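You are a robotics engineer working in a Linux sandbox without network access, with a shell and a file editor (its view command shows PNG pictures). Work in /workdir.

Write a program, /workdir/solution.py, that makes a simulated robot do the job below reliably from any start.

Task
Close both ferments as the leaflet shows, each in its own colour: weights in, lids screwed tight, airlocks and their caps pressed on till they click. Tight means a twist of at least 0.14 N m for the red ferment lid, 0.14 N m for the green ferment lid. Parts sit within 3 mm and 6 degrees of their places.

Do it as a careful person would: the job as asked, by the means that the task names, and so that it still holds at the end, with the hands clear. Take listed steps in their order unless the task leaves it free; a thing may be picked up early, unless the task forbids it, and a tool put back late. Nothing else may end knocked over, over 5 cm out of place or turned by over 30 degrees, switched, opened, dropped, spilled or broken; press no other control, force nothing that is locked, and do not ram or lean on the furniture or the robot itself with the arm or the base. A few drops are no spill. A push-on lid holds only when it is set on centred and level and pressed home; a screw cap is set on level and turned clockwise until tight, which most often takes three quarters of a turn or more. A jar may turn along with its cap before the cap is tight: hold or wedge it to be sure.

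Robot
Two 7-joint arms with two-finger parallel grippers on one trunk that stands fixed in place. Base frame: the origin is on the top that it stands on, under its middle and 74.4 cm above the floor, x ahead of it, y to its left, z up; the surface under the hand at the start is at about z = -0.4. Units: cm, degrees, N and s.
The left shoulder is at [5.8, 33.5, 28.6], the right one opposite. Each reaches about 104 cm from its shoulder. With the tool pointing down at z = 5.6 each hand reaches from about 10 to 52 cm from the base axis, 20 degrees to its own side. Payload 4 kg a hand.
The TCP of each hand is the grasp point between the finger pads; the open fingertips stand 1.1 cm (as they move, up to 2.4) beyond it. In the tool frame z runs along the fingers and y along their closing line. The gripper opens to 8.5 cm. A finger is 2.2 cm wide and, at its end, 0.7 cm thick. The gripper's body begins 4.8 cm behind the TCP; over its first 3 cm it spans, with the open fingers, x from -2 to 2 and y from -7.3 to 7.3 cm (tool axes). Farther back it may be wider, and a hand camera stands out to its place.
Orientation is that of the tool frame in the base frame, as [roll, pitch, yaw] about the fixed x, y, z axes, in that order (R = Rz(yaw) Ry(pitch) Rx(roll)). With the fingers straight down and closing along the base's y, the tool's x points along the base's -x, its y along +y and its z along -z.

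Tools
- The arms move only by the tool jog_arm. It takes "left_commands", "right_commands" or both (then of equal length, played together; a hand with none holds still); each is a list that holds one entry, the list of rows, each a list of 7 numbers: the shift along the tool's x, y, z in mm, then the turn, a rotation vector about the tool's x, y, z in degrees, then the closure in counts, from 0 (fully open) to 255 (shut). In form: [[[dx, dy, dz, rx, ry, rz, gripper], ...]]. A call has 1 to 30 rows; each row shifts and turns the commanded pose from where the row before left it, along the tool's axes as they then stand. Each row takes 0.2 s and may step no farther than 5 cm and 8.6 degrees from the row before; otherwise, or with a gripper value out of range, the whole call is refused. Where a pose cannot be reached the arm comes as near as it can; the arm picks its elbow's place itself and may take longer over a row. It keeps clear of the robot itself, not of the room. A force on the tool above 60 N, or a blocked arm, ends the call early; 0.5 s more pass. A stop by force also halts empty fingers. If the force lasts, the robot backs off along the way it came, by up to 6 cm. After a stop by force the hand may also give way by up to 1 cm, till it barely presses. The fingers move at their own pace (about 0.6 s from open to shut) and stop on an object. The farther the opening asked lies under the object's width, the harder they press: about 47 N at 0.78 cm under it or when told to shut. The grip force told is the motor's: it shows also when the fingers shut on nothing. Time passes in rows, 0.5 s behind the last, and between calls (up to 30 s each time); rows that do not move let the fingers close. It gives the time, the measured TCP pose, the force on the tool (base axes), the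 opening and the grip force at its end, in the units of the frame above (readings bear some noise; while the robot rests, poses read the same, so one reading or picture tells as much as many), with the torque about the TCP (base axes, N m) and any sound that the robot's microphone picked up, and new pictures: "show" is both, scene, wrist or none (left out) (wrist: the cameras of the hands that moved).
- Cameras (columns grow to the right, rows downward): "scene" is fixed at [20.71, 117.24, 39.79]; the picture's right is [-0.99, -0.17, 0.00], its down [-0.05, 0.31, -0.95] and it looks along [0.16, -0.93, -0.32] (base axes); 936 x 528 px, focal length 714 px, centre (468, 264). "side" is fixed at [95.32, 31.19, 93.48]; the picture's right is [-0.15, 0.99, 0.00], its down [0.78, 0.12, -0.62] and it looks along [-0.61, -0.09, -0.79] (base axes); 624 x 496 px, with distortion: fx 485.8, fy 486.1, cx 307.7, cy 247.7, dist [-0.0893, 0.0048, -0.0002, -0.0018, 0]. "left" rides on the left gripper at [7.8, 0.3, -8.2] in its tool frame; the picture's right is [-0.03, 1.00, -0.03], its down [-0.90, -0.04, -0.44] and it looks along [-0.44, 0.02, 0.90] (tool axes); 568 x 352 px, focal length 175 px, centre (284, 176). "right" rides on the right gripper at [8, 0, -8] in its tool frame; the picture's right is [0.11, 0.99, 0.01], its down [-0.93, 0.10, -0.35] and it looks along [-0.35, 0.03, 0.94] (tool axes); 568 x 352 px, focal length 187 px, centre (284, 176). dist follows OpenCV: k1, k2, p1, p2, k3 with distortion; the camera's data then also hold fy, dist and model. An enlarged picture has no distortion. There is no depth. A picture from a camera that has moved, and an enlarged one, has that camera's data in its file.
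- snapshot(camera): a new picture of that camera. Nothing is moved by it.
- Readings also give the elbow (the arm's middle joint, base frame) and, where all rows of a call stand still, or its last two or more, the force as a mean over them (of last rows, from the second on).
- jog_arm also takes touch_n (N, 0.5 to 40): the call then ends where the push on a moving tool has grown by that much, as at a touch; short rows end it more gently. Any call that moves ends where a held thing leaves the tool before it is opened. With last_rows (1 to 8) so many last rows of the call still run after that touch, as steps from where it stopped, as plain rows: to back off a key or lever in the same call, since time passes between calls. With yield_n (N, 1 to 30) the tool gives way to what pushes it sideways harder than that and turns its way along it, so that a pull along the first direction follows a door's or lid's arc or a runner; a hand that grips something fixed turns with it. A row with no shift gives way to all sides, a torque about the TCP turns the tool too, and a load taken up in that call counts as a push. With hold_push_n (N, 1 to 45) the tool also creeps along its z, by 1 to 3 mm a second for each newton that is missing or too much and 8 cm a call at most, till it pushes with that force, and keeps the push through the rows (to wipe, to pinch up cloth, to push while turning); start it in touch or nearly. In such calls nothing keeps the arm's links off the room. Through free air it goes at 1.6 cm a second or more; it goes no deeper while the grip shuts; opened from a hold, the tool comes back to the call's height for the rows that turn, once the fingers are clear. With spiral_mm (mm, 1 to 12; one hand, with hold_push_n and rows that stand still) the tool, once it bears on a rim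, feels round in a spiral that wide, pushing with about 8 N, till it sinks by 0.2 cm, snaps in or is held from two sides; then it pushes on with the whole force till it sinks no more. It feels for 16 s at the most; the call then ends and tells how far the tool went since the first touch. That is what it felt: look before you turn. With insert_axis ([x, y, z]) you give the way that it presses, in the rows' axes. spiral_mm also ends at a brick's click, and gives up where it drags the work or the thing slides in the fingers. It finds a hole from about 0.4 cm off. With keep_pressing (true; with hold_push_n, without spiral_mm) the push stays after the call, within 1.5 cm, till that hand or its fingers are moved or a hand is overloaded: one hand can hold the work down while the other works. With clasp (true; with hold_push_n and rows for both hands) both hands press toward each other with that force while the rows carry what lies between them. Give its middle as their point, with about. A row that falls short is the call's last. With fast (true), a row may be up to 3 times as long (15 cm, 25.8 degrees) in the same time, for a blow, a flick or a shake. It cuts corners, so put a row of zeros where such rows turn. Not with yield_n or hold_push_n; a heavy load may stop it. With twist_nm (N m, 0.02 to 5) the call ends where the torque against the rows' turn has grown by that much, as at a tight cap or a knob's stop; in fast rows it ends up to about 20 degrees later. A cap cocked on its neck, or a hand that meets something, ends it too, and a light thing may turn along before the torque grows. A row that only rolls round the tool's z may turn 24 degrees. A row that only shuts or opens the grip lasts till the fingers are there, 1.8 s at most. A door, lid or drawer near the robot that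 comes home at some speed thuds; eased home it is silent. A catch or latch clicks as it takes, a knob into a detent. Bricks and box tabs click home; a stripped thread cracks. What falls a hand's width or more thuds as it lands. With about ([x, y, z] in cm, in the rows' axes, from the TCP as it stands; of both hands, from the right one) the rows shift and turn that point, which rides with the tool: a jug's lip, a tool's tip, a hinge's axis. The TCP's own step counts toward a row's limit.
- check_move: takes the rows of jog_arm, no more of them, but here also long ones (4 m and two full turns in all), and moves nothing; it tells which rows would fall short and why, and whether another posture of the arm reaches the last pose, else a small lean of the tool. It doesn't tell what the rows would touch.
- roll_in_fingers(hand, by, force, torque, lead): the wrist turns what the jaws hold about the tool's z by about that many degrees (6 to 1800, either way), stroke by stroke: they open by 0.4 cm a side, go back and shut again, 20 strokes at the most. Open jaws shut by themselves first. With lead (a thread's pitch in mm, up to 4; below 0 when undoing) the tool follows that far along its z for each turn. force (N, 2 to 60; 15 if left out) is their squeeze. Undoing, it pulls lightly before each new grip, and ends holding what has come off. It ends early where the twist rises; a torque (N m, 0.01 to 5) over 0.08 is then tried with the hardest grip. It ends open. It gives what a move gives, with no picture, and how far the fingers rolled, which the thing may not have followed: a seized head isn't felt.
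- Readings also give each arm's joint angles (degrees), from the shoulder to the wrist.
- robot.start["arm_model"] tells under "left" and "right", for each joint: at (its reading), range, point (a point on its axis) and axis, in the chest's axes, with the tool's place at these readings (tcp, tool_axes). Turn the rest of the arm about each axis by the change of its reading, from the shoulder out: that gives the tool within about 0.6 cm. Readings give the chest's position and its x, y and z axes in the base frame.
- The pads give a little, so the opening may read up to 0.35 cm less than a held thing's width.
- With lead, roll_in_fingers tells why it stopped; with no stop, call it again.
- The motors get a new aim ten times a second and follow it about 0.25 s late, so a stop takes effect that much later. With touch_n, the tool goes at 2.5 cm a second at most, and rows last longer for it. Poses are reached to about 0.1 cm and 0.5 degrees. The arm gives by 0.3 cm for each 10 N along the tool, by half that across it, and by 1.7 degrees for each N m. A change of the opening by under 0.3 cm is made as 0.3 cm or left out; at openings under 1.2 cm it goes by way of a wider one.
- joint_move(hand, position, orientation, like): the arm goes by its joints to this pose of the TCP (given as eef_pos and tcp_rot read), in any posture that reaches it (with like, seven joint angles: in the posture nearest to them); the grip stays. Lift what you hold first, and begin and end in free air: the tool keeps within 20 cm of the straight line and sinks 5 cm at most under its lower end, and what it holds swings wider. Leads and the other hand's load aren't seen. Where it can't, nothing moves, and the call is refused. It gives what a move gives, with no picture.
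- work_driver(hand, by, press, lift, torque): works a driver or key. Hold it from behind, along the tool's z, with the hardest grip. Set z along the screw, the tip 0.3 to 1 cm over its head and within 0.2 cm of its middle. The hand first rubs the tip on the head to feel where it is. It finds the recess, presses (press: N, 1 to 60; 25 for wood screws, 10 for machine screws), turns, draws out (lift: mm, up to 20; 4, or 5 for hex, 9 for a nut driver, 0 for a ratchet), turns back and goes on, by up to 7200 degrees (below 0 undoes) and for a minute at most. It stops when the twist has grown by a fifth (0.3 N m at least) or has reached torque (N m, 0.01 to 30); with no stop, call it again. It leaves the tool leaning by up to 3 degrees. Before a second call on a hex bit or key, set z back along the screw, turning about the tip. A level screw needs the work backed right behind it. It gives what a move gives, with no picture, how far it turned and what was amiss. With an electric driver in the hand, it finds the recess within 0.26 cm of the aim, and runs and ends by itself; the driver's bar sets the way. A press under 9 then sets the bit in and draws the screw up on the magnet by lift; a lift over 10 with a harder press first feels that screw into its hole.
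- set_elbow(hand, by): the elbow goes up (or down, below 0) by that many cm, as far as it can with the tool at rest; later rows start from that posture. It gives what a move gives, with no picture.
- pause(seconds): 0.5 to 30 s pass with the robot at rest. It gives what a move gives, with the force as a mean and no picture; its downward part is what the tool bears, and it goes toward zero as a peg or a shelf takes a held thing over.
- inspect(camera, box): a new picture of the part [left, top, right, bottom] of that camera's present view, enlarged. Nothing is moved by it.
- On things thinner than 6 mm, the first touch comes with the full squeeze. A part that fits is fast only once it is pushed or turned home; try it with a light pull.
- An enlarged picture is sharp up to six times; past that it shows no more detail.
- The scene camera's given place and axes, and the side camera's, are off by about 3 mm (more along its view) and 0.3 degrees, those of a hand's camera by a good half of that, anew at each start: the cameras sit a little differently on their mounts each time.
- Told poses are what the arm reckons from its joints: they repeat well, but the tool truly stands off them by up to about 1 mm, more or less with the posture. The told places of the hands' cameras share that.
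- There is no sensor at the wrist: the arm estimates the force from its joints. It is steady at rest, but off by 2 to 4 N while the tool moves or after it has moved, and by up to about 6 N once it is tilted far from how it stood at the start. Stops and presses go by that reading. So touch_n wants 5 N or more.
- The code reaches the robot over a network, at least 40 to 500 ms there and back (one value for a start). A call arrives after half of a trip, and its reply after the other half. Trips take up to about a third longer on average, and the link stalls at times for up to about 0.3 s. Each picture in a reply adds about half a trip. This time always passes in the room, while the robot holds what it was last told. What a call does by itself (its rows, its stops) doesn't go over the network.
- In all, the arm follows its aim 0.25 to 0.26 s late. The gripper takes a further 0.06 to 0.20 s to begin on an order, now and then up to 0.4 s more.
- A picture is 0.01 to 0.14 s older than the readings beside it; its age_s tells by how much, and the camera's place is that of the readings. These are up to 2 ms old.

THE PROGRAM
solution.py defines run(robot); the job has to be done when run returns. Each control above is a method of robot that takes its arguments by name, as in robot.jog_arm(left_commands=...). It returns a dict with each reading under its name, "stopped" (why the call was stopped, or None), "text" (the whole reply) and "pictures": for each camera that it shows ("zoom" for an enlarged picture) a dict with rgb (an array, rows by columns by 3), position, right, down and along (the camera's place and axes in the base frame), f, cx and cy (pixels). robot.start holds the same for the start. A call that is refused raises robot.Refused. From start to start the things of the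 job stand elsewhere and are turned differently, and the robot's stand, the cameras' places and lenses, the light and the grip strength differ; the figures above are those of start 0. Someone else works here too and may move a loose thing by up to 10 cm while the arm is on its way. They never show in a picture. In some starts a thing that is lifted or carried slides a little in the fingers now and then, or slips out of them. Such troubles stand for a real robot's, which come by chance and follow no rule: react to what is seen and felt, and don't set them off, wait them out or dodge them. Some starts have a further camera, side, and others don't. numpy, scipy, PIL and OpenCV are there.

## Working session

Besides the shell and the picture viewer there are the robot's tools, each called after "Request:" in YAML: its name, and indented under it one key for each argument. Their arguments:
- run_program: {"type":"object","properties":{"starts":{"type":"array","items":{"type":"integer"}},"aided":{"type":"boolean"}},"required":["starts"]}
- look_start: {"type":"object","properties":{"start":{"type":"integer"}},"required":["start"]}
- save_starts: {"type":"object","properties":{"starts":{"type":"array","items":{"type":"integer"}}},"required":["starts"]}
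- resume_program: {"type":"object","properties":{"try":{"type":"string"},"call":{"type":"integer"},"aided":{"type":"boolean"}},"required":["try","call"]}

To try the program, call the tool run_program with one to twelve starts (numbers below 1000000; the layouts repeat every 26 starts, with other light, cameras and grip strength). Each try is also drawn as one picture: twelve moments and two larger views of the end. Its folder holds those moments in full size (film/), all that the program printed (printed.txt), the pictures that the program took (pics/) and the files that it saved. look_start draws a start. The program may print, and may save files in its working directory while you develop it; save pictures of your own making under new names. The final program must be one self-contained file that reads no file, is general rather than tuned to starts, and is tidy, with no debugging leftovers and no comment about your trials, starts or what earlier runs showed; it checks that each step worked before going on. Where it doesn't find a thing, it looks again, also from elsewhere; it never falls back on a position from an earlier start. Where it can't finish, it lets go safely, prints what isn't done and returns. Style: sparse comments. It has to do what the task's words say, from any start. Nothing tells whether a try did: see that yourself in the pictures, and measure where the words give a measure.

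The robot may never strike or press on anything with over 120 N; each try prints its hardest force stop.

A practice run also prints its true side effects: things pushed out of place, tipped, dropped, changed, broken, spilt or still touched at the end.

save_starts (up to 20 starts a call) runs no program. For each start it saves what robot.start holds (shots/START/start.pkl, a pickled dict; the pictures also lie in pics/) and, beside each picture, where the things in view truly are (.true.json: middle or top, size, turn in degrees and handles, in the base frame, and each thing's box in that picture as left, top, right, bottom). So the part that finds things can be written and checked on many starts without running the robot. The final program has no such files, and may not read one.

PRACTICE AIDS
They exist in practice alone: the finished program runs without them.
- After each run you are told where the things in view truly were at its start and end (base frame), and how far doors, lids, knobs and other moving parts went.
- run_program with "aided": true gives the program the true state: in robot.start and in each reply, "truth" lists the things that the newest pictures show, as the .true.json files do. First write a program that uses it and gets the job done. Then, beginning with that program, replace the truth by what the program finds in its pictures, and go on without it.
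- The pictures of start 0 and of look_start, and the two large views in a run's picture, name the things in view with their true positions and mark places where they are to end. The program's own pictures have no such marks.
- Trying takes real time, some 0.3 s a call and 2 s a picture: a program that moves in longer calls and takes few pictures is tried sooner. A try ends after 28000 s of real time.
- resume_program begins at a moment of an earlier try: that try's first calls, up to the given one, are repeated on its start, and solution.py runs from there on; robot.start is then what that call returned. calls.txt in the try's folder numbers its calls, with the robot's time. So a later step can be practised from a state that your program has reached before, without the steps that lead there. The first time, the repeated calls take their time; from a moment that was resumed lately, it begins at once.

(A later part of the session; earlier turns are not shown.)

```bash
        self.make_way_for(hand)
        hand.opening = OPEN
        if part.shape.bore and abs(part.pose.axis[2]) < 0.5:
            self.find_closed_end(hand, part)
            pick = choose_pick(self.world, [hand], part)
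        for count in (3 if part.kind == 'jar' else 2, 1, 1):
            views = views[-2:] + self.watch(hand, part.shape, part.pose, pick.hover.shifted(ASIDE), count, 1.5, [part])
            if not self.confirm(part, views):
                raise Setback(f'the {part} is not where it was')
            pick = choose_pick(self.world, [hand], part)
            if hand.pose.near(pick.hover, 12, 35):
                break
        self.travel(hand, pick.hover)
        return pick

    def take(self, part):
        pick = self.approach(part)
        hand, grasp, shape = pick.hand, pick.grasp, part.shape
        hand.opening = pick.opening
        above = pick.tool.advanced(-max(reach(pick.opening) - grasp.held.place(shape.cloud)[:, 2].min() + 0.8, 2))
        hand.line(above, 8)
        hand.trim(above)
        last = refine(shape, part.pose, [hand.look(shape, part.pose)], (0.1, 0.1, 0.02, 0.1, 0.1, 0.1), Pose(part.middle), 0.1)
        if last.match < 0.6 * shape.sure:
            raise Setback(f'the {part} has moved')
        if self.ease(hand, pick.tool, 2.5) > 0.35:
            raise Setback(f'the fingers met something beside the {part}')
        hand.grip(grasp.width - SQUEEZE)
        if not -0.5 < hand.width - grasp.width < 0.3:
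            raise Setback(f'the fingers did not close on the {part}')
        hand.part, hand.held = part, grasp.held
        hand.line(hand.pose.shifted(5 * UP), 6)
        return pick

    def let_go(self, hand, slack=1.4):
        """Open the fingers and draw them back clear of the part."""
        back = reach(hand.width) - hand.held.place(hand.part.shape.cloud)[:, 2].min()
        hand.release(hand.width + slack)
        hand.line(hand.pose.advanced(-back - 3), 6)

    def set_down(self, hand):
        part = hand.part
        self.check_load(hand)
        _, tool, rest = resting_place(self.world, hand, part, hand.held, hand.width)
        if tool is None:
            raise Setback(f'no room to set the {part} down')
        self.travel(hand, tool.shifted(5 * UP))
        hand.line(tool.shifted(UP), 6)
        self.ease(hand, tool.shifted(-0.5 * UP), 1, 6)
        self.let_go(hand, 2.4)
        part.pose = rest

    # ------------------------------------------------------------ fitting

    def line_up(self, hand):
        """Bring the held part just over its seat; return the tool's pose with the part let in."""
        world, part = self.world, hand.part
        goal = goal_of(world, part, hand.held, hand.width)
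        cost, tool = placings(world, hand, part, hand.held, hand.width, goal.spun(YAWS), part.entry + 5)
        rise = part.entry - (goal.p - world.seat(part).p) @ goal.axis
        self.check_carrier(hand, part, tool.shifted((rise + 4) * UP))
        for gap in (2.5, 0.7):
            goal = goal_of(world, part, hand.held, hand.width)
            tool = Pose(goal.p, swing(hand.load.axis, goal.axis) @ hand.load.rot) @ hand.held.inverse()
            hand.line(tool.shifted((rise + gap) * goal.axis), 8)
            if gap > 1:
                self.check_load(hand)
        hand.trim(tool.shifted((rise + gap) * goal.axis))
        return tool

    def shortfall(self, hand):
        seat = self.world.seat(hand.part)
        return (hand.load.p - seat.p) @ seat.axis

    def lower_in(self, hand, tool):
        over = 0 if hand.part.kind == 'bell' else 0.15
        if self.ease(hand, tool.shifted(-over * UP), 1.2) > over + 0.35:
            return False
        self.let_go(hand, 0.55 if hand.part.kind == 'weight' else 1.4)
        return True

    def screw_on(self, hand, tool):
        self.ease(hand, tool, 0.8)
        if self.shortfall(hand) > 0.9:
            return False
        for _ in range(5):
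            room = 165 - hand.read('joint angles')[6]
            if room < 120:
                part, held, grip = hand.part, hand.held, hand.opening
                hand.release(7.2)
                hand.jog([[0, 0, 0, 0, 0, -(300 - room) / 15]] * 15)
                hand.grip(grip)
                hand.part, hand.held, room = part, held, 300
            axis = Pose(hand.load.p)
            path = axis.spun(-np.linspace(0, room, int(room / 8) + 2)) @ axis.inverse() @ hand.pose
            if hand.follow(path, hold_push_n=22, twist_nm=0.25) and self.shortfall(hand) < 0.15:
                break
        self.readings.update(self.robot.pause(seconds=1))
        self.let_go(hand)
        self.readings.update(self.robot.pause(seconds=1))
        return True

    def press_on(self, hand, tool):
        self.ease(hand, tool, 0.8)
        way = -self.world.seat(hand.part).axis @ hand.pose.rot
        for force in (15, 25, 35, 45):
            if 'heard' in self.readings['text']:
                break
            hand.jog(np.zeros((6, 6)), hold_push_n=force, insert_axis=way.tolist())
        self.let_go(hand)
        return True

    def fit(self, part):
        for _ in range(3):
            pick = self.take(part)
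            if pick.rest is None:
                break
            self.set_down(pick.hand)
        else:
            raise Setback(f'the {part} does not come to lie so that it can be fitted')
        hand = pick.hand
        join = {'lid': self.screw_on, 'airlock': self.press_on, 'cap': self.press_on}.get(part.kind, self.lower_in)
        for _ in range(3):
            if join(hand, self.line_up(hand)):
                part.pose, part.fitted = self.world.seat(part), True
                hand.look(part.shape, part.pose)
                return
            hand.line(hand.pose.shifted((part.entry + 2) * UP), 5)
        raise Setback(f'the {part} does not go in')

    def recover(self, part, setback):
        for hand in self.hands:
            if hand.part and isinstance(setback, Dropped):
                hand.release(OPEN)
            elif hand.part:
                self.set_down(hand)
            elif hand.pose.p[2] < self.world.table + 20:
                hand.grip(hand.width + 1.4)
                hand.line(hand.pose.advanced(-6), 8)
        self.survey() if isinstance(setback, Lost) else self.hunt(part)

    def run(self):
        self.survey()
        for part in self.world.parts.values():
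            for _ in range(3):
                try:
                    if not part.pose:
                        self.hunt(part)
                    self.fit(part)
                    break
                except Setback as setback:
                    print(f'Trying again: {setback}.')
                    self.recover(part, setback)
        for hand in self.hands:
            self.park(hand)


def run(robot):
    Job(robot).run()
E
python3 - <<'E'
s=open('/workdir/src/00_head.py').read()
s=s.replace('''def norm(v):''','''class Lost(Setback):
    """The stand, or what is on it, is not where it was."""


def norm(v):''',1)
open('/workdir/src/00_head.py','w').write(s)
s=open('/workdir/src/15_shapes.py').read()
s=s.replace("opaque=None, sure=0.55):\n        self.body, self.core, self.sure = np.array(body), core or body[0], sure\n","opaque=None, sure=0.55, bore=None):\n        self.body, self.core, self.sure, self.bore = np.array(body), core or body[0], sure, bore\n        self.flip = self.core[1] + self.core[2]\n")
s=s.replace("that has to be found for it to count as seen.","that has to be found for it to count as seen. A cup, whose ends have the same outline, has a bore.")
s=s.replace("[(1.04, 3.78), (1.04, 0.02)])","[(1.04, 3.78), (1.04, 0.02)], bore=0.9)").replace("[(1.88, 1.27), (1.91, 0)])","[(1.88, 1.27), (1.91, 0)], bore=1.65)")
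s=s.replace("SHAPES = {","""JAR_IN_RING = Round([(4.1, 0, 2.1), (3.0, 2.1, 9.5), (2.64, 10.0, 11.5)],
                    [(4.08, 2.1), (4.1, 0), (2.64, 11.5), (2.38, 11.5), (2.7, 7.84)],
                    opaque=[(4.1, 0, 2.1), (3.0, 0, 7.8)], sure=0.35)
PATCH = Round([(12, 0, 3)], [(3, 0), (9, 0)])
SHAPES = {""")
open('/workdir/src/15_shapes.py','w').write(s)
s=open('/workdir/src/25_fit.py').read()
s=s.replace("LEVEL = (1, 1, 1, 0.01, 0.01, 5)\n","LEVEL = (1, 1, 1, 0.01, 0.01, 5)\nIN_FINGERS = (0.15, 0.02, 0.15, 0.3, 3, 0.3)\nFIXED = (0.02, 0.02, 0.02, 0.1, 0.1, 0.1)\n")
s=s.replace("0.1 * (pose.axis[2] < -0.4)","0.1 * (pose.axis[2] < -0.2)")
s=s.replace('''        tint = tint_of(shape, fit.pose, colour, near)
''','''        if shape.bore and fit.pose.axis[2] < 0:
            fit.pose = fit.pose @ Pose(shape.height * UP, DOWN)
        tint = tint_of(shape, fit.pose, colour, near)
''')
s=s.replace('''def camera_correction''','''def hollowness(shape, pose, view):
    """How much darker the middle of a cup's foot end looks than its rim."""
    grey = view.rgb.mean(2)
    rim = np.max([sample(grey, view.project(pose.place(circle(r))))
                  for r in np.linspace(shape.bore, shape.radius - 0.04, 4)], axis=0)
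    inside = sample(grey, view.project(pose.place(circle(0.75 * shape.bore))))
    return np.median(np.log((rim + 10) / (inside + 10)))


def camera_correction''')
open('/workdir/src/25_fit.py','w').write(s)
s=open('/workdir/src/30_world.py').read()
s=s.replace("self.table, self.stand, self.boards = None, None, []","self.table, self.stand, self.boards = 0, None, []")
s=s.replace("        for shape, pose in bodies + self.posts + [(STAND, self.stand)] + [(BOARD, board) for board in self.boards]:","        bodies += [(STAND, self.stand)] * bool(self.stand) + [(BOARD, board) for board in self.boards]\n        for shape, pose in bodies + self.posts:")
open('/workdir/src/30_world.py','w').write(s)
E
cat > dev/debug.py <<'E'
import os, traceback
cv2.setNumThreads(1)
_J = {}
def _name(p): return {'jar': {'red': 'chilli jar', 'green': 'gherkin jar'}[p.ferment], 'weight': 'pickle weight', 'bell': 'airlock bell', 'lid': p.ferment + ' ferment lid', 'airlock': p.ferment + ' airlock', 'cap': p.ferment + ' airlock cap'}[p.kind]
def _true(p, pose=None):
    pose = pose or p.pose; ts = _J['robot'].truth.get(_name(p))
    return min(ts, key=lambda t: norm(pose.at(p.shape.height / 2) - t['centre'])) if ts and pose else None
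def _err(p, pose=None):
    pose = pose or p.pose; t = _true(p, pose)
    if pose is None: return 'NONE'
    m = pose.at(p.shape.height / 2)
    with np.printoptions(precision=2, suppress=True):
        return f'at {m} tilt {angle(pose.axis, UP):.1f}' + (f" err {m - t['centre']} true tilt {t['tilt']}" if t else '')
_refine = refine
def refine(shape, pose, views, *a, **k):
    f = _refine(shape, pose, views, *a, **k); _J.setdefault('fits', []).append((shape, f, views)); del _J['fits'][:-6]; return f
def _crop(v, shape, pose, size=300):
    P, px, n, l = v.trace(shape, pose); lo, hi = px.min(0), px.max(0); c = (lo + hi) / 2; h = (hi - lo).max() * .62; k = size / 2 / h
    im = cv2.warpAffine(np.clip(v.rgb, 0, 255).astype(np.uint8)[..., ::-1].copy(), np.c_[np.eye(2) * k, size / 2 - k * c], (size, size), flags=cv2.INTER_CUBIC)
    for q in px[(l > 0) & v.shows(P)]: cv2.circle(im, tuple(int(round(x * 16)) for x in (q - c) * k + size / 2), 16, (255, 0, 0), -1, cv2.LINE_AA, 4)
    return im
def _draw(tag, pose=None):
    shape, f, views = _J['fits'][-1]; views = _J.pop('views', views); os.makedirs('dbg', exist_ok=True); n = _J['robot'].n
    for i, v in enumerate(views):
        im = _crop(v, shape, pose or f.pose)
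        for c, w in (((0, 0, 0), 3), ((255, 255, 255), 1)): cv2.putText(im, f'{n} {tag}', (2, 14), 0, .5, c, w)
        cv2.imwrite(f'dbg/{n:04d}_{tag}_{i}.png', im)
def _ms(n): return 'm ' + ' '.join(f'{f.match:.2f}' for _, f, _ in _J['fits'][-n:])
def _hook(cls, name, after=None, before=None):
    f = getattr(cls, name)
    def g(self, *a, **k):
        if before: before(self, *a, **k)
        try: r = f(self, *a, **k)
        except Setback as e:
            if after and name in ('jog', 'check_carrier'): after(self, 'EXC', *a, **k)
            raise
        if after: after(self, r, *a, **k)
        return r
    setattr(cls, name, g)
def _t(): return f"[{_J['robot'].n} {_J['job'].readings['clock']:.0f}s]"
def _jog(h, r, steps, **k):
    ex = [x for x in h.readings['text'].split('\n') if not x.startswith(('left_', 'right_', 'chest', 'clock')) and 'joints allow' not in x and x.strip()]
    if k or r or ex or not np.any(steps): print('      ', _t(), h.side[0], len(steps), {a: b for a, b in k.items() if a != 'insert_axis'} or '', h.pose.p, 'F', h.read('contact_force'), 'Mz', float(h.read('moment')[2]), 'w', h.width, float(h.read('gripper_force')), 'j7', int(h.read('joint angles')[6]), ex or '', *(['short', float(_J['job'].shortfall(h))] if h.part and k else []))
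_hook(Hand, 'jog', _jog)
_hook(Hand, 'swing_to', before=lambda h, g, q: print('   SWING', _t(), h.pose.p, g.p, q, h.read('joint angles')))
_hook(Hand, 'calibrate', lambda h, r: print('calib', h.side, h.correction.p, _ms(1)))
def _sv(j, r):
    print(_t(), 'survey table', j.world.table, 'stand', j.world.stand.p, len(j.world.boards))
    for p in j.world.parts.values():
        t = _true(p)
        if not t or norm(p.middle - t['centre']) > .5 or abs(angle(p.pose.axis, UP) - t['tilt']) > 6: print('  ', p, _err(p))
_hook(Job, 'survey', _sv)
def _cf(j, r, p, views): print('   confirm', _t(), r, _ms(5), _err(p)); _J['views'] = views; _draw('loc-' + p.kind, p.pose if r else None)
_hook(Job, 'confirm', _cf, lambda *a: _J['fits'].clear())
_hook(Job, 'hunt', lambda j, r, p: print('   HUNT', _t(), p, _err(p), _ms(6)))
def _cl(j, r, h): d = _J['held'].inverse() @ h.held; print('   load', _t(), _ms(2), 'moved', h.held.p - _J['held'].p, angle(d.axis, UP), _err(h.part, h.load)); _draw('held-' + h.part.kind, h.load)
_hook(Job, 'check_load', _cl, lambda j, h: _J.update(held=h.held))
def _cc(j, r, h, p, hover): c = j.world.carrier(p); print('   carrier', _t(), r or '', _ms(2), 'moved', j.world.seat(p).p - _J['seat'].p, _err(c) if c else ''); _draw('for-' + p.kind)
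_hook(Job, 'check_carrier', _cc, lambda j, h, p, hv: _J.update(seat=j.world.seat(p)))
def _ap(j, k, p): print('   pick', _t(), k.hand.side, 'cost', k.cost, 'lean', angle(k.grasp.held.axis, -UP), 'tooltilt', angle(k.tool.axis, -UP), 'open', k.opening, 'STAGE' if k.rest else '', k.hand.read('joint angles').round())
_hook(Job, 'approach', _ap)
_hook(Job, 'take', lambda j, k, p: print('   taken', _ms(1)))
def _ft(j, r, p):
    c = j.world.carrier(p); t = _true(p); u = _true(c) if c else None
    if t and (u or not c):
        base = np.array(u['centre']) - c.shape.height / 2 * UP if c else j.world.ring(p.ferment).p
        print('   DONE', _t(), 'true foot on carrier', np.array(t['centre']) - p.shape.height / 2 * UP - base, 'tilt', t['tilt'], 'yaw', t['yaw'], u and u['yaw'])
_hook(Job, 'fit', _ft, lambda j, p: print(_t(), f'{time.time() - _J["t0"]:.0f}r', '==', p))
_hollow = hollowness
def hollowness(s, p, v): r = _hollow(s, p, v); print('   hollow', float(r), _ms(1)); _draw('end', p); return r
def run(robot):
    _J['t0'] = time.time(); _J['robot'] = robot if hasattr(type(robot), 'replay') else Rec(robot); _J['job'] = Job(_J['robot'])
    try: _J['job'].run()
    except Exception: print(traceback.format_exc()); raise
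    print(_t(), 'END', time.time() - _J['t0'])
E
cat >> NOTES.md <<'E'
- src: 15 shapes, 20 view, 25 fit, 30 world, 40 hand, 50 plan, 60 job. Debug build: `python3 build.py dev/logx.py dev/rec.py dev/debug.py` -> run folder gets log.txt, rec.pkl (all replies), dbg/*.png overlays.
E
cat > tmp/t8.py <<'E'
from dev.ds import *
import lib
for s in NEW+[1,3,8,13,17,19]:
    st=readrec('runs/010_start10')[0][2]; st['pictures']={k:dec(c) for k,c in st['pictures'].items()}
    hs=[Hand(None,st,x) for x in('left','right')]; w=pickle.load(open(f'data/world{s}.pkl','rb')); t0=time.time(); o=[]
    for p in w.parts.values():
        if p.shape.bore and p.pose.axis[2]<0: p.pose=p.pose@Pose(p.shape.height*UP,DOWN)
        try:
            k=choose_pick(w,hs,p); o.append(f"{p.kind[0]}{k.hand.side[0].upper()}{k.cost:.1f}"+(f"/{angle(k.grasp.held.axis,-UP):.0f}/{angle(k.tool.axis,-UP):.0f}" if angle(k.grasp.held.axis,-UP)>1 else '')+('S' if k.rest else ''))
        except Setback as e: o.append(p.kind+' FAIL')
        p.pose=w.seat(p); p.fitted=True
    print(s,f'{time.time()-t0:.1f}s',*o)
E
./py tmp/t8.py
```

```text
10 5.1s jL0.5 jR0.6 wL5.1/40/8S wR0.9 lL0.5 lL0.9 aL1.5/90/2 aR0.4 bL0.5 bR0.4 cL0.8 cL0.8
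14 5.7s jL1.0/15/15 jR0.4 wR4.8/20/20S wR0.5 lL5.0/20/21S lL0.8 aL2.2/90/15 aR0.4 bL0.5 bR0.4 cL1.5 cL0.7
15 6.5s jR0.5 jR1.0/15/15 wR0.5 wR4.6/20/20S lR1.0 lR5.1/20/21S aR1.7/75/14 aR1.7/90/0 bL0.6/15/15 bL0.6 cL7.2/40/40S cL0.8
33 5.0s jR1.8/63/3 jR0.4 wR0.5 wR0.5 lR1.8 lR1.0 aR2.5/75/15 aR0.4 bL0.6/15/15 bR0.4 cL0.8 cR5.2/20/21S
37 4.9s jL1.5/54/13 jR0.4 wL4.8/40/6S wL0.6 lL0.8 lL0.7 aR4.0/60/30 aL1.6/75/15 bL0.5 bR0.4 cL0.8 cR0.5
18 7.5s jL0.5 jR0.9 wR0.5 wR4.6/20/22S lR1.0 lL6.2/20/21S aL5.4/90/15 aR3.7/75/14 bL0.4 bL0.6 cR5.2/20/12S cL5.0/20/20S
1 6.1s jR0.5 jR0.5 wL0.5 weight FAIL lR5.4/40/24S lR1.3 aL3.0/90/15 aR1.6/60/32 bR0.7/15/15 bR0.4 cL0.8 cR1.2
3 7.0s jR1.2/54/1 jR1.1/15/15 wR5.1/40/8S wR4.7/20/20S lL0.9 lL5.2/20/20S aL2.0/45/46 aR4.5/90/1 bR0.5 bR0.6/15/15 cR1.2 cL5.1/20/20S
8 5.9s jL1.0/54/54 jR0.4 wL5.0 wR4.6/20/18S lR4.9/20/20S lL5.6/20/20S aL2.0/60/35 aR0.4 bL2.4/60/27 bR0.4 cL0.5 cL0.7
13 5.2s jL0.5 jR0.5 wR0.5 wR0.4 lR1.5 lR1.8 aR1.9/75/15 aR0.4 bR1.8/90/2 bR0.5 cR5.1/20/20S cR5.1/20/20S
17 6.3s jR2.1/54/34 jR1.0 wR0.5 wR4.8/40/40S lL0.7 lL5.5/20/21S aR1.6/75/16 aR2.2/60/31 bL0.6/15/15 bL2.0/90/1 cL0.7 cL5.3/20/21S
19 4.6s jR2.4/72/35 jR0.4 wR0.5 wR0.4 lR0.6 lR1.1 aL1.9/45/46 aR0.4 bR0.7/15/15 bR0.4 cR4.9/20/20S cL1.0
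```

```bash
cd /workdir; ls; ls src dev tmp runs; wc -l src/*.py dev/*.py; cat build.py py
```

```text
build.py
data
dev
lg.sh
lib.py
mont.py
pics
py
runs
shots
solution.py
src
start0
tl.py
tmp
dev:
base0.py
base1.py
debug.py
ds.py
e1.py
e2.py
e3.py
e4.py
logx.py
meas.py
rec.py
rect.py
rect2.py
sm.py
survey0.py
survey1.py
vis0.py

runs:
002_start0
004_start7
005_start16
005_start17
005_start6
005_start9
006_start16
007_start16
008_start1
008_start3
008_start8
009_start0
009_start11
009_start12
009_start13
009_start17
009_start19
009_start2
009_start4
009_start5
009_start6
009_start7
009_start9
010_start10
010_start14
010_start15
010_start18
010_start33
010_start37

src:
00_head.py
10_chain.py
15_shapes.py
20_view.py
25_fit.py
30_world.py
40_hand.py
50_plan.py
60_job.py

tmp:
b.png
c.py
rows0.pkl
rows1.pkl
rows10.pkl
rows11.pkl
rows12.pkl
rows13.pkl
rows14.pkl
rows15.pkl
rows17.pkl
rows18.pkl
rows19.pkl
rows2.pkl
rows3.pkl
rows33.pkl
rows37.pkl
rows4.pkl
rows5.pkl
rows6.pkl
rows7.pkl
rows8.pkl
rows9.pkl
sc0.png
sc1.png
t1.py
t1r.py
t1v.py
t2.py
t3.py
t4.py
t5.py
t6.py
t7.py
t8.py
   139 src/00_head.py
   106 src/10_chain.py
   130 src/15_shapes.py
   122 src/20_view.py
   239 src/25_fit.py
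   152 src/30_world.py
   128 src/40_hand.py
   207 src/50_plan.py
   321 src/60_job.py
    76 dev/base0.py
    74 dev/base1.py
    75 dev/debug.py
    43 dev/ds.py
    27 dev/e1.py
    20 dev/e2.py
    23 dev/e3.py
    32 dev/e4.py
     5 dev/logx.py
    65 dev/meas.py
    15 dev/rec.py
    12 dev/rect.py
    20 dev/rect2.py
    11 dev/sm.py
    38 dev/survey0.py
    27 dev/survey1.py
    38 dev/vis0.py
  2145 total
import glob,sys
parts=[open(f).read().strip('\n') for f in sorted(glob.glob('src/*.py'))]
open('lib.py','w').write('\n\n\n'.join(parts)+'\n')
open('solution.py','w').write('\n\n\n'.join(parts+[open(f).read().strip('\n') for f in sys.argv[1:]])+'\n')
#!/bin/bash
cd /workdir; rm -f tmp/a.png; python3 -c "
import glob
open('lib.py','w').write('\n\n\n'.join(open(f).read().strip('\n') for f in sorted(glob.glob('src/*.py')))+'\n')"
PYTHONPATH=$PYTHONPATH:/workdir exec python3 "$@"
```

```bash
cd /workdir; cat src/00_head.py src/10_chain.py src/15_shapes.py
```

```text
"""Close two small ferments: jars into the stand, then weights, lids, airlocks, bells and caps.

Every part is a body of revolution, found by fitting its outline in the hand cameras.
Lengths are in cm and angles in degrees. A part's pose is its foot (the middle of its
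underside) and its axis (which points up once it is fitted).
"""
import functools
import itertools
from dataclasses import dataclass, field

import cv2
import numpy as np
from scipy import ndimage
from scipy.spatial.transform import Rotation

X, Y, UP = np.eye(3)


class Setback(Exception):
    """A step did not work; it may be tried again after a new look."""


class Dropped(Setback):
    """The held part has left the fingers."""


class Lost(Setback):
    """The stand, or what is on it, is not where it was."""


def norm(v):
    return np.linalg.norm(v, axis=-1)


def unit(v):
    v = np.asarray(v, float)
    return v / np.maximum(norm(v), 1e-9)[..., None]


def dot(a, b):
    return np.einsum('...i,...i->...', a, b)


def angle(a, b):
    return np.degrees(np.arccos(np.clip(dot(unit(a), unit(b)), -1, 1)))


def turn(axis, degrees):
    return Rotation.from_rotvec(unit(axis) * np.radians(degrees)[..., None]).as_matrix()


def direction(tilt, azimuth):
    """Unit vectors that lean by tilt from the vertical toward azimuth."""
    t, a = np.broadcast_arrays(np.radians(tilt), np.radians(azimuth))
    return np.stack([np.sin(t) * np.cos(a), np.sin(t) * np.sin(a), np.cos(t)], -1)


def bearing(v):
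    return np.degrees(np.arctan2(v[..., 1], v[..., 0]))


def wrap(degrees):
    return (degrees + 180) % 360 - 180


def frame(z, x):
    """Axes (as columns) with this z, and with x as near to the given one as can be."""
    z = unit(z)
    y = unit(np.cross(z, x))
    return np.stack(np.broadcast_arrays(np.cross(y, z), y, z), -1)


def any_frame(z):
    return frame(z, X if abs(z[2]) > 0.7 else UP)


def swing(a, b):
    """The least rotation that takes direction a to b."""
    return turn(np.cross(a, b), angle(a, b))


def at_height(point, z):
    return np.array([point[0], point[1], z])


def grid(*axes):
    return np.stack(np.meshgrid(*axes, indexing='ij'), -1).reshape(-1, len(axes)).astype(float)


def circle(radius, height=0.0, count=16):
    return radius * direction(90, np.arange(count) * 360 / count) + height * UP


@dataclass
class Pose:
    """A place and axes (as columns); both may carry leading batch dimensions."""
    p: np.ndarray
    rot: np.ndarray = field(default_factory=lambda: np.eye(3))

    def __post_init__(self):
        batch = np.broadcast_shapes(self.p.shape[:-1], self.rot.shape[:-2])
        self.p, self.rot = np.broadcast_to(self.p, batch + (3,)), np.broadcast_to(self.rot, batch + (3, 3))

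    @property
    def axis(self):
        return self.rot[..., 2]

    def at(self, height):
        return self.p + height * self.axis

    def shifted(self, by):
        return Pose(self.p + by, self.rot)

    def advanced(self, by):
        return Pose(self.at(by), self.rot)

    def spun(self, degrees):
        return Pose(self.p, self.rot @ turn(UP, degrees))

    def place(self, points):
        return self.p[..., None, :] + points @ self.rot.swapaxes(-1, -2)

    def inverse(self):
        rot = self.rot.swapaxes(-1, -2)
        return Pose(-dot(rot, self.p[..., None, :]), rot)

    def near(self, other, distance, degrees):
        spin = Rotation.from_matrix(self.rot.T @ other.rot).magnitude()
        return norm(self.p - other.p) < distance and np.degrees(spin) < degrees

    def __matmul__(self, other):
        return Pose(self.p + dot(self.rot, other.p[..., None, :]), self.rot @ other.rot)

    def __getitem__(self, index):
        return Pose(self.p[index], self.rot[index])


ORIGIN = Pose(np.zeros(3))
DOWN = frame(-UP, X)
# ---------------------------------------------------------------- arm and gripper geometry

class Chain:
    """Kinematics of one arm. Postures are planned with the elbow straight up."""

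    def __init__(self, model, chest, chest_axes):
        axes = np.array(chest_axes)
        self.limits = np.array(model['range'])
        self.points = np.array(model['point']) @ axes + chest
        self.axes = unit(np.array(model['axis']) @ axes)
        self.tcp = np.array(model['tcp']) @ axes + chest
        self.rot = (np.array(model['tool_axes']) @ axes).T
        upright = self._forward(-np.array([model['at']]))
        self.points, self.axes, self.tcp, self.rot = (item[0] for item in upright)
        self.signs = np.sign(self.axes.sum(1))
        self.shoulder = at_height(self.points[0], self.points[1, 2])
        self.upper, self.fore = np.diff(self.points[[1, 3, 5], 2])
        self.offset = self.points[5, 1] - self.points[0, 1]
        self.wrist = self.rot.T @ (self.points[5] - self.tcp)

    def _forward(self, q):
        rot, shift = np.tile(np.eye(3), (len(q), 1, 1)), np.zeros((len(q), 3))
        points, axes = [], []
        for point, axis, degrees in zip(self.points, self.axes, q.T):
            points.append(rot @ point + shift)
            axes.append(rot @ axis)
            rot = rot @ turn(axis, degrees)
            shift = points[-1] - rot @ point
        return np.stack(points, 1), np.stack(axes, 1), rot @ self.tcp + shift, rot @ self.rot

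    def forward(self, q):
        return Pose(*self._forward(q)[2:])

    def spine(self, q):
        """Points along the middle of the arm, from the shoulder to the TCP."""
        points, _, tcp, _ = self._forward(q)
        knots = [points[:, 1], points[:, 3], points[:, 5], tcp]
        return np.concatenate([np.linspace(a, b, 8, axis=1) for a, b in itertools.pairwise(knots)], 1)

    def solve(self, poses):
        """Both wrist solutions for each pose, shaped (n, 2, 7)."""
        p, rot = poses.p.reshape(-1, 3), poses.rot.reshape(-1, 3, 3)
        wrist = p + rot @ self.wrist - self.shoulder
        out = np.sqrt(np.maximum(norm(wrist[:, :2]) ** 2 - self.offset ** 2, 1))
        azimuth = bearing(wrist) - np.degrees(np.arctan2(self.offset, out))
        span = out ** 2 + wrist[:, 2] ** 2 - self.upper ** 2 - self.fore ** 2
        elbow = np.arccos(np.clip(span / (2 * self.upper * self.fore), -1, 1))
        inner = np.arctan2(self.fore * np.sin(elbow), self.upper + self.fore * np.cos(elbow))
        lean, elbow = np.degrees(np.arctan2(out, wrist[:, 2]) - inner), np.degrees(elbow)
        rest = (turn(UP, azimuth) @ turn(Y, lean + elbow)).swapaxes(1, 2) @ rot @ self.rot.T
        roll, bend = bearing(rest[:, :, 2]), angle(rest[:, :, 2], UP)
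        spin = bearing(rest[:, 2] * [-1, 1, 1])
        q = np.stack([azimuth, lean, 0 * lean, elbow, roll, bend, spin], -1)
        flipped = q * [1, 1, 1, 1, 1, -1, 1] + [0, 0, 0, 0, 180, 0, 180]
        return wrap(np.stack([q, flipped], 1) * self.signs)

    def nearest(self, poses, like):
        """The postures that continue from `like`; they may lie beyond the joints' ends."""
        like = np.atleast_2d(like)[:, None]
        change = wrap(self.solve(poses) - like)
        best = np.abs(change).sum(-1).argmin(1)
        return (like + change)[np.arange(len(best)), best]

    def easiest(self, poses):
        both = self.solve(poses)
        return both[np.arange(len(both)), self.strain(both).argmin(1)]

    def slack(self, q):
        """Degrees left to the nearest end of a joint; a stretched elbow counts as an end."""
        low = self.limits[:, 0] + [0, 0, 0, 18, 0, 0, 0]
        return np.minimum(q - low, self.limits[:, 1] - q).min(-1)

    def strain(self, q):
        """How awkward the postures are; infinite where they can't be taken."""
        slack = self.slack(q)
        cost = (q[..., 6] / 170) ** 4 + (q[..., 4] / 110) ** 2 + np.maximum(0, 1 - slack / 12) ** 2
        cost = cost + 0.6 * np.maximum(0, 1 - np.abs(q[..., 5]) / 20) + 0.3 * (q[..., 5] < 0)
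        return np.where(slack > 2, cost, np.inf)


OPEN = 8.5


def reach(width):
    """How far the fingertips stand beyond the TCP at this opening."""
    return np.sqrt(5.715 ** 2 - (width / 2 - 0.6) ** 2) - 3.315


def tool_blocks(width):
    """The gripper and wrist as convex clouds of points in the tool frame, the two pads first."""
    inner, tip = width / 2, reach(width)
    pad = np.vstack([grid([-1.1, 0, 1.1], [inner, inner + 0.72], tip - np.array([0.35, 1.2, 2.4, 3.7])),
                     grid([-0.8, 0, 0.8], [inner, inner + 0.72], [tip])])
    back = grid([-0.75, 0.75], [inner + 0.7, inner + 1.35], tip - np.array([0.7, 2.0, 3.7]))
    knuckle = np.vstack([grid([-1.9, 0, 1.9], [inner + 0.1, inner + 1.4], [tip - 3.9, tip - 5.2]),
                         grid([-1.4, 1.4], [inner + 3.2], [tip - 4.6, tip - 5.8])])
    link = np.vstack([knuckle[-4:], grid([-1.4, 1.4], [6.3 + 0.15 * inner], [-6.2 - 0.6 * inner, -9]),
                      grid([-1.9, 1.9], [inner + 0.1], [tip - 4.6]), grid([-1.9, 1.9], [1.0], [-8])])
    blocks = [block * [1, side, 1] for block in (pad, back, knuckle, link) for side in (1, -1)]
    blocks.append(np.vstack([grid([-1.7, 0, 1.7], [-2, 0, 2], [-4.8]), grid([-1.7, 1.7], [-4.2, 4.2], [-8])]))
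    blocks.append(np.vstack([circle(4.0, z, 10) for z in (-10, -13, -19, -23)]))
    blocks.append(np.vstack([circle(5.0, z, 10) for z in (-27, -31, -35)]))
    blocks.append(grid([6.4, 9.9], [-1.9, 1.9], [-8.0, -11.5]))
    blocks.append(grid([-5.8], [-1.9, 1.9], [-8.1, -11.9]))
    blocks.append(circle(8.2, -14.5, 14))
    return blocks
# ---------------------------------------------------------------- the parts' shapes

class Round:
    """A body of revolution.

    body, core (which shows the colour) and opaque are cylinders (radius, low, high);
    rings (radius, height) are the circles that show as edges; sure is the share of its outline
    that has to be found for it to count as seen. A cup, whose ends have the same outline, has a bore.
    """

    def __init__(self, body, rings=((1, 0),), core=None, opaque=None, sure=0.55, bore=None):
        self.body, self.core, self.sure, self.bore = np.array(body), core or body[0], sure, bore
        self.flip = self.core[1] + self.core[2]
        self.opaque = np.array(opaque or body) + [-0.1, 0.1, -0.15]
        self.radius, self.height = self.body[:, 0].max(), self.body[:, 2].max()
        circles = [circle(r, h, int(12 + 8 * r)) for r, h in rings]
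        self.ring_points = np.vstack(circles)
        self.ring_steps = np.vstack([np.cross(UP, c) * 2 * np.pi / len(c) for c in circles])
        walls = []
        for r, low, high in body:
            heights, step = np.linspace(low, high, int(2 + 1.3 * (high - low)), endpoint=False, retstep=True)
            walls += [(r, side, h + step / 2, step) for h in heights for side in (1, -1)]
        self.walls = np.array(walls)
        self.cloud = np.vstack([circle(r, h, 12) for r, low, high in body
                                for h in np.linspace(low, high, int(2 + (high - low) / 2))])
        r, low, high = self.core
        self.inside = np.vstack([circle(0.7 * r, low + share * (high - low), 5) for share in (0.1, 0.5, 0.9)])

    def hides(self, points, eye, cylinders=None):
        """Whether the body lies between these points and the eye, all in its own frame."""
        ray = eye - points + 1e-6
        hidden = False
        for r, low, high in self.opaque if cylinders is None else cylinders:
            a, b = (low - points[..., 2]) / ray[..., 2], (high - points[..., 2]) / ray[..., 2]
            first, last = np.maximum(np.minimum(a, b), 0), np.minimum(np.maximum(a, b), 1)
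            t = np.clip(-dot(points[..., :2], ray[..., :2]) / dot(ray[..., :2], ray[..., :2]), first, last)
            hidden = hidden | (last > first) & (norm(points[..., :2] + t[..., None] * ray[..., :2]) < r)
        return hidden

    def outline(self, pose, eye):
        """Points on the edges, the step along the edge at each, and which of them face the eye."""
        facing = Pose(pose.p, frame(pose.axis, eye - pose.p))
        eye = facing.inverse().place(eye[None])
        r, side, h, step = self.walls.T
        cos = np.minimum(r / eye[..., 0], 1)
        wall = np.stack(np.broadcast_arrays(r * cos, side * r * np.sqrt(1 - cos ** 2), h), -1)
        rings = np.broadcast_to(self.ring_points, wall.shape[:-2] + self.ring_points.shape)
        points = np.concatenate([rings, wall], -2)
        steps = np.vstack([self.ring_steps, np.outer(step, UP)])
        return facing.place(points), steps @ facing.rot.swapaxes(-1, -2), ~self.hides(points, eye)

    def distance(self, points):
        """Signed distance of points in the body's frame."""
        radial, nearest = norm(points[..., :2]), np.inf
        for r, low, high in self.body:
            out, over = radial - r, np.abs(points[..., 2] - (low + high) / 2) - (high - low) / 2
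            gap = np.hypot(np.maximum(out, 0), np.maximum(over, 0)) + np.minimum(np.maximum(out, over), 0)
            nearest = np.minimum(nearest, gap)
        return nearest

    def underside(self, axis):
        """How far the lowest point lies below the foot."""
        rise = axis[..., 2, None]
        r, low, high = self.body.T
        return (r * np.sqrt(np.maximum(1 - rise ** 2, 0)) - np.minimum(low * rise, high * rise)).max(-1)


class Wire:
    """Straight edges, each given by its two ends."""

    def __init__(self, lines, spacing=1.0):
        lines = [np.linspace(a, b, 2 + int(norm(np.subtract(b, a)) / spacing)) for a, b in lines]
        self.steps = np.vstack([np.diff(line, axis=0) for line in lines])
        self.points = np.vstack([line[1:] for line in lines]) - self.steps / 2

    def outline(self, pose, eye):
        return pose.place(self.points), self.steps @ pose.rot.swapaxes(-1, -2), np.ones(len(self.points), bool)


class Slab(Wire):
    """A flat block with sockets (x, y, shape) standing on it."""

    def __init__(self, length, width, sockets):
        self.half = np.array([length, width, THICK]) / 2
        self.sockets = [(Pose(np.array([x, y, THICK])), shape) for x, y, shape in sockets]
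        corners = np.array([[1, 1, 2], [-1, 1, 2], [-1, -1, 2], [1, -1, 2], [1, 1, 2]])
        self.cloud = corners * self.half
        self.inside = grid([-0.8, -0.3, 0.3, 0.8], [-0.8, 0, 0.8], [2]) * self.half
        super().__init__(itertools.pairwise(corners * (self.half - 0.04)))

    def outline(self, pose, eye):
        pieces = [super().outline(pose, eye)] + [shape.outline(pose @ place, eye) for place, shape in self.sockets]
        return tuple(np.concatenate(column) for column in zip(*pieces))

    def distance(self, points):
        out = np.abs(points - self.half * UP) - self.half
        nearest = norm(np.maximum(out, 0)) + np.minimum(out.max(-1), 0)
        for place, shape in self.sockets:
            nearest = np.minimum(nearest, shape.distance(points - place.p))
        return nearest


PADS = Wire([np.multiply(line, [1, side, 1]) for side in (1, -1) for line in (
    [(-1.108, 4.307, -2.0), (-1.108, 4.307, 0.3)], [(-0.5, 4.307, 1.224), (0.5, 4.307, 1.224)],
    [(0.97, 4.45, 1.075), (0.97, 4.85, 1.075)], [(1.1, 4.979, -0.2), (1.1, 4.979, 0.5)])], 0.1)
THICK = 1.2
RING = Round([(4.1, 0, 2.1)], [(4.08, 2.1), (3.3, 2.1), (4.1, 0)])
HOLDER = Round([(1.1, 0, 1.2)], [(1.1, 1.2), (0.55, 1.2), (1.1, 0)])
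STAND = Slab(22.4, 11, [(-5.6, 0.4, RING), (5.6, 0.4, RING)])
RING_MIDDLE = np.array([[0, 0.4, 0]])
LABEL = grid(np.linspace(-2.9, 2.9, 20), [-5.6, -5.2, -4.8], [0])
BOARD = Slab(25, 18, [(-0.54, 4.7, HOLDER)])
JAR_IN_RING = Round([(4.1, 0, 2.1), (3.0, 2.1, 9.5), (2.64, 10.0, 11.5)],
                    [(4.08, 2.1), (4.1, 0), (2.64, 11.5), (2.38, 11.5), (2.7, 7.84)],
                    opaque=[(4.1, 0, 2.1), (3.0, 0, 7.8)], sure=0.35)
PATCH = Round([(12, 0, 3)], [(3, 0), (9, 0)])
SHAPES = {
    'jar': Round([(3.0, 0, 9.5), (2.64, 10.0, 11.5)],
                 [(2.64, 11.5), (2.38, 11.5), (2.7, 7.84), (1.67, 7.58), (2.97, 0.1)],
                 core=(2.2, 1, 7.5), opaque=[(2.7, 0.1, 7.6)], sure=0.33),
    'weight': Round([(2.15, 0, 1.2), (0.69, 1.2, 2.8)],
                    [(2.12, 1.07), (2.09, 0.08), (0.67, 2.68), (0.69, 1.26)]),
    'lid': Round([(3.05, 0, 1.6), (0.9, 1.6, 2.0)],
                 [(3.03, 1.6), (3.05, 0), (2.75, 0), (0.9, 2.0), (0.9, 1.6)]),
    'airlock': Round([(0.45, 0, 2.9), (1.6, 2.9, 8.5)],
                     [(1.6, 8.5), (1.43, 8.5), (1.6, 2.9), (1.63, 4.96), (1.63, 5.56), (0.7, 1.35), (0.3, 0)],
                     core=(1.6, 2.9, 8.5), sure=0.45),
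    'bell': Round([(1.05, 0, 3.8)], [(1.04, 3.78), (1.04, 0.02)], bore=0.9),
    'cap': Round([(1.91, 0, 1.3)], [(1.88, 1.27), (1.91, 0)], bore=1.65),
}
```

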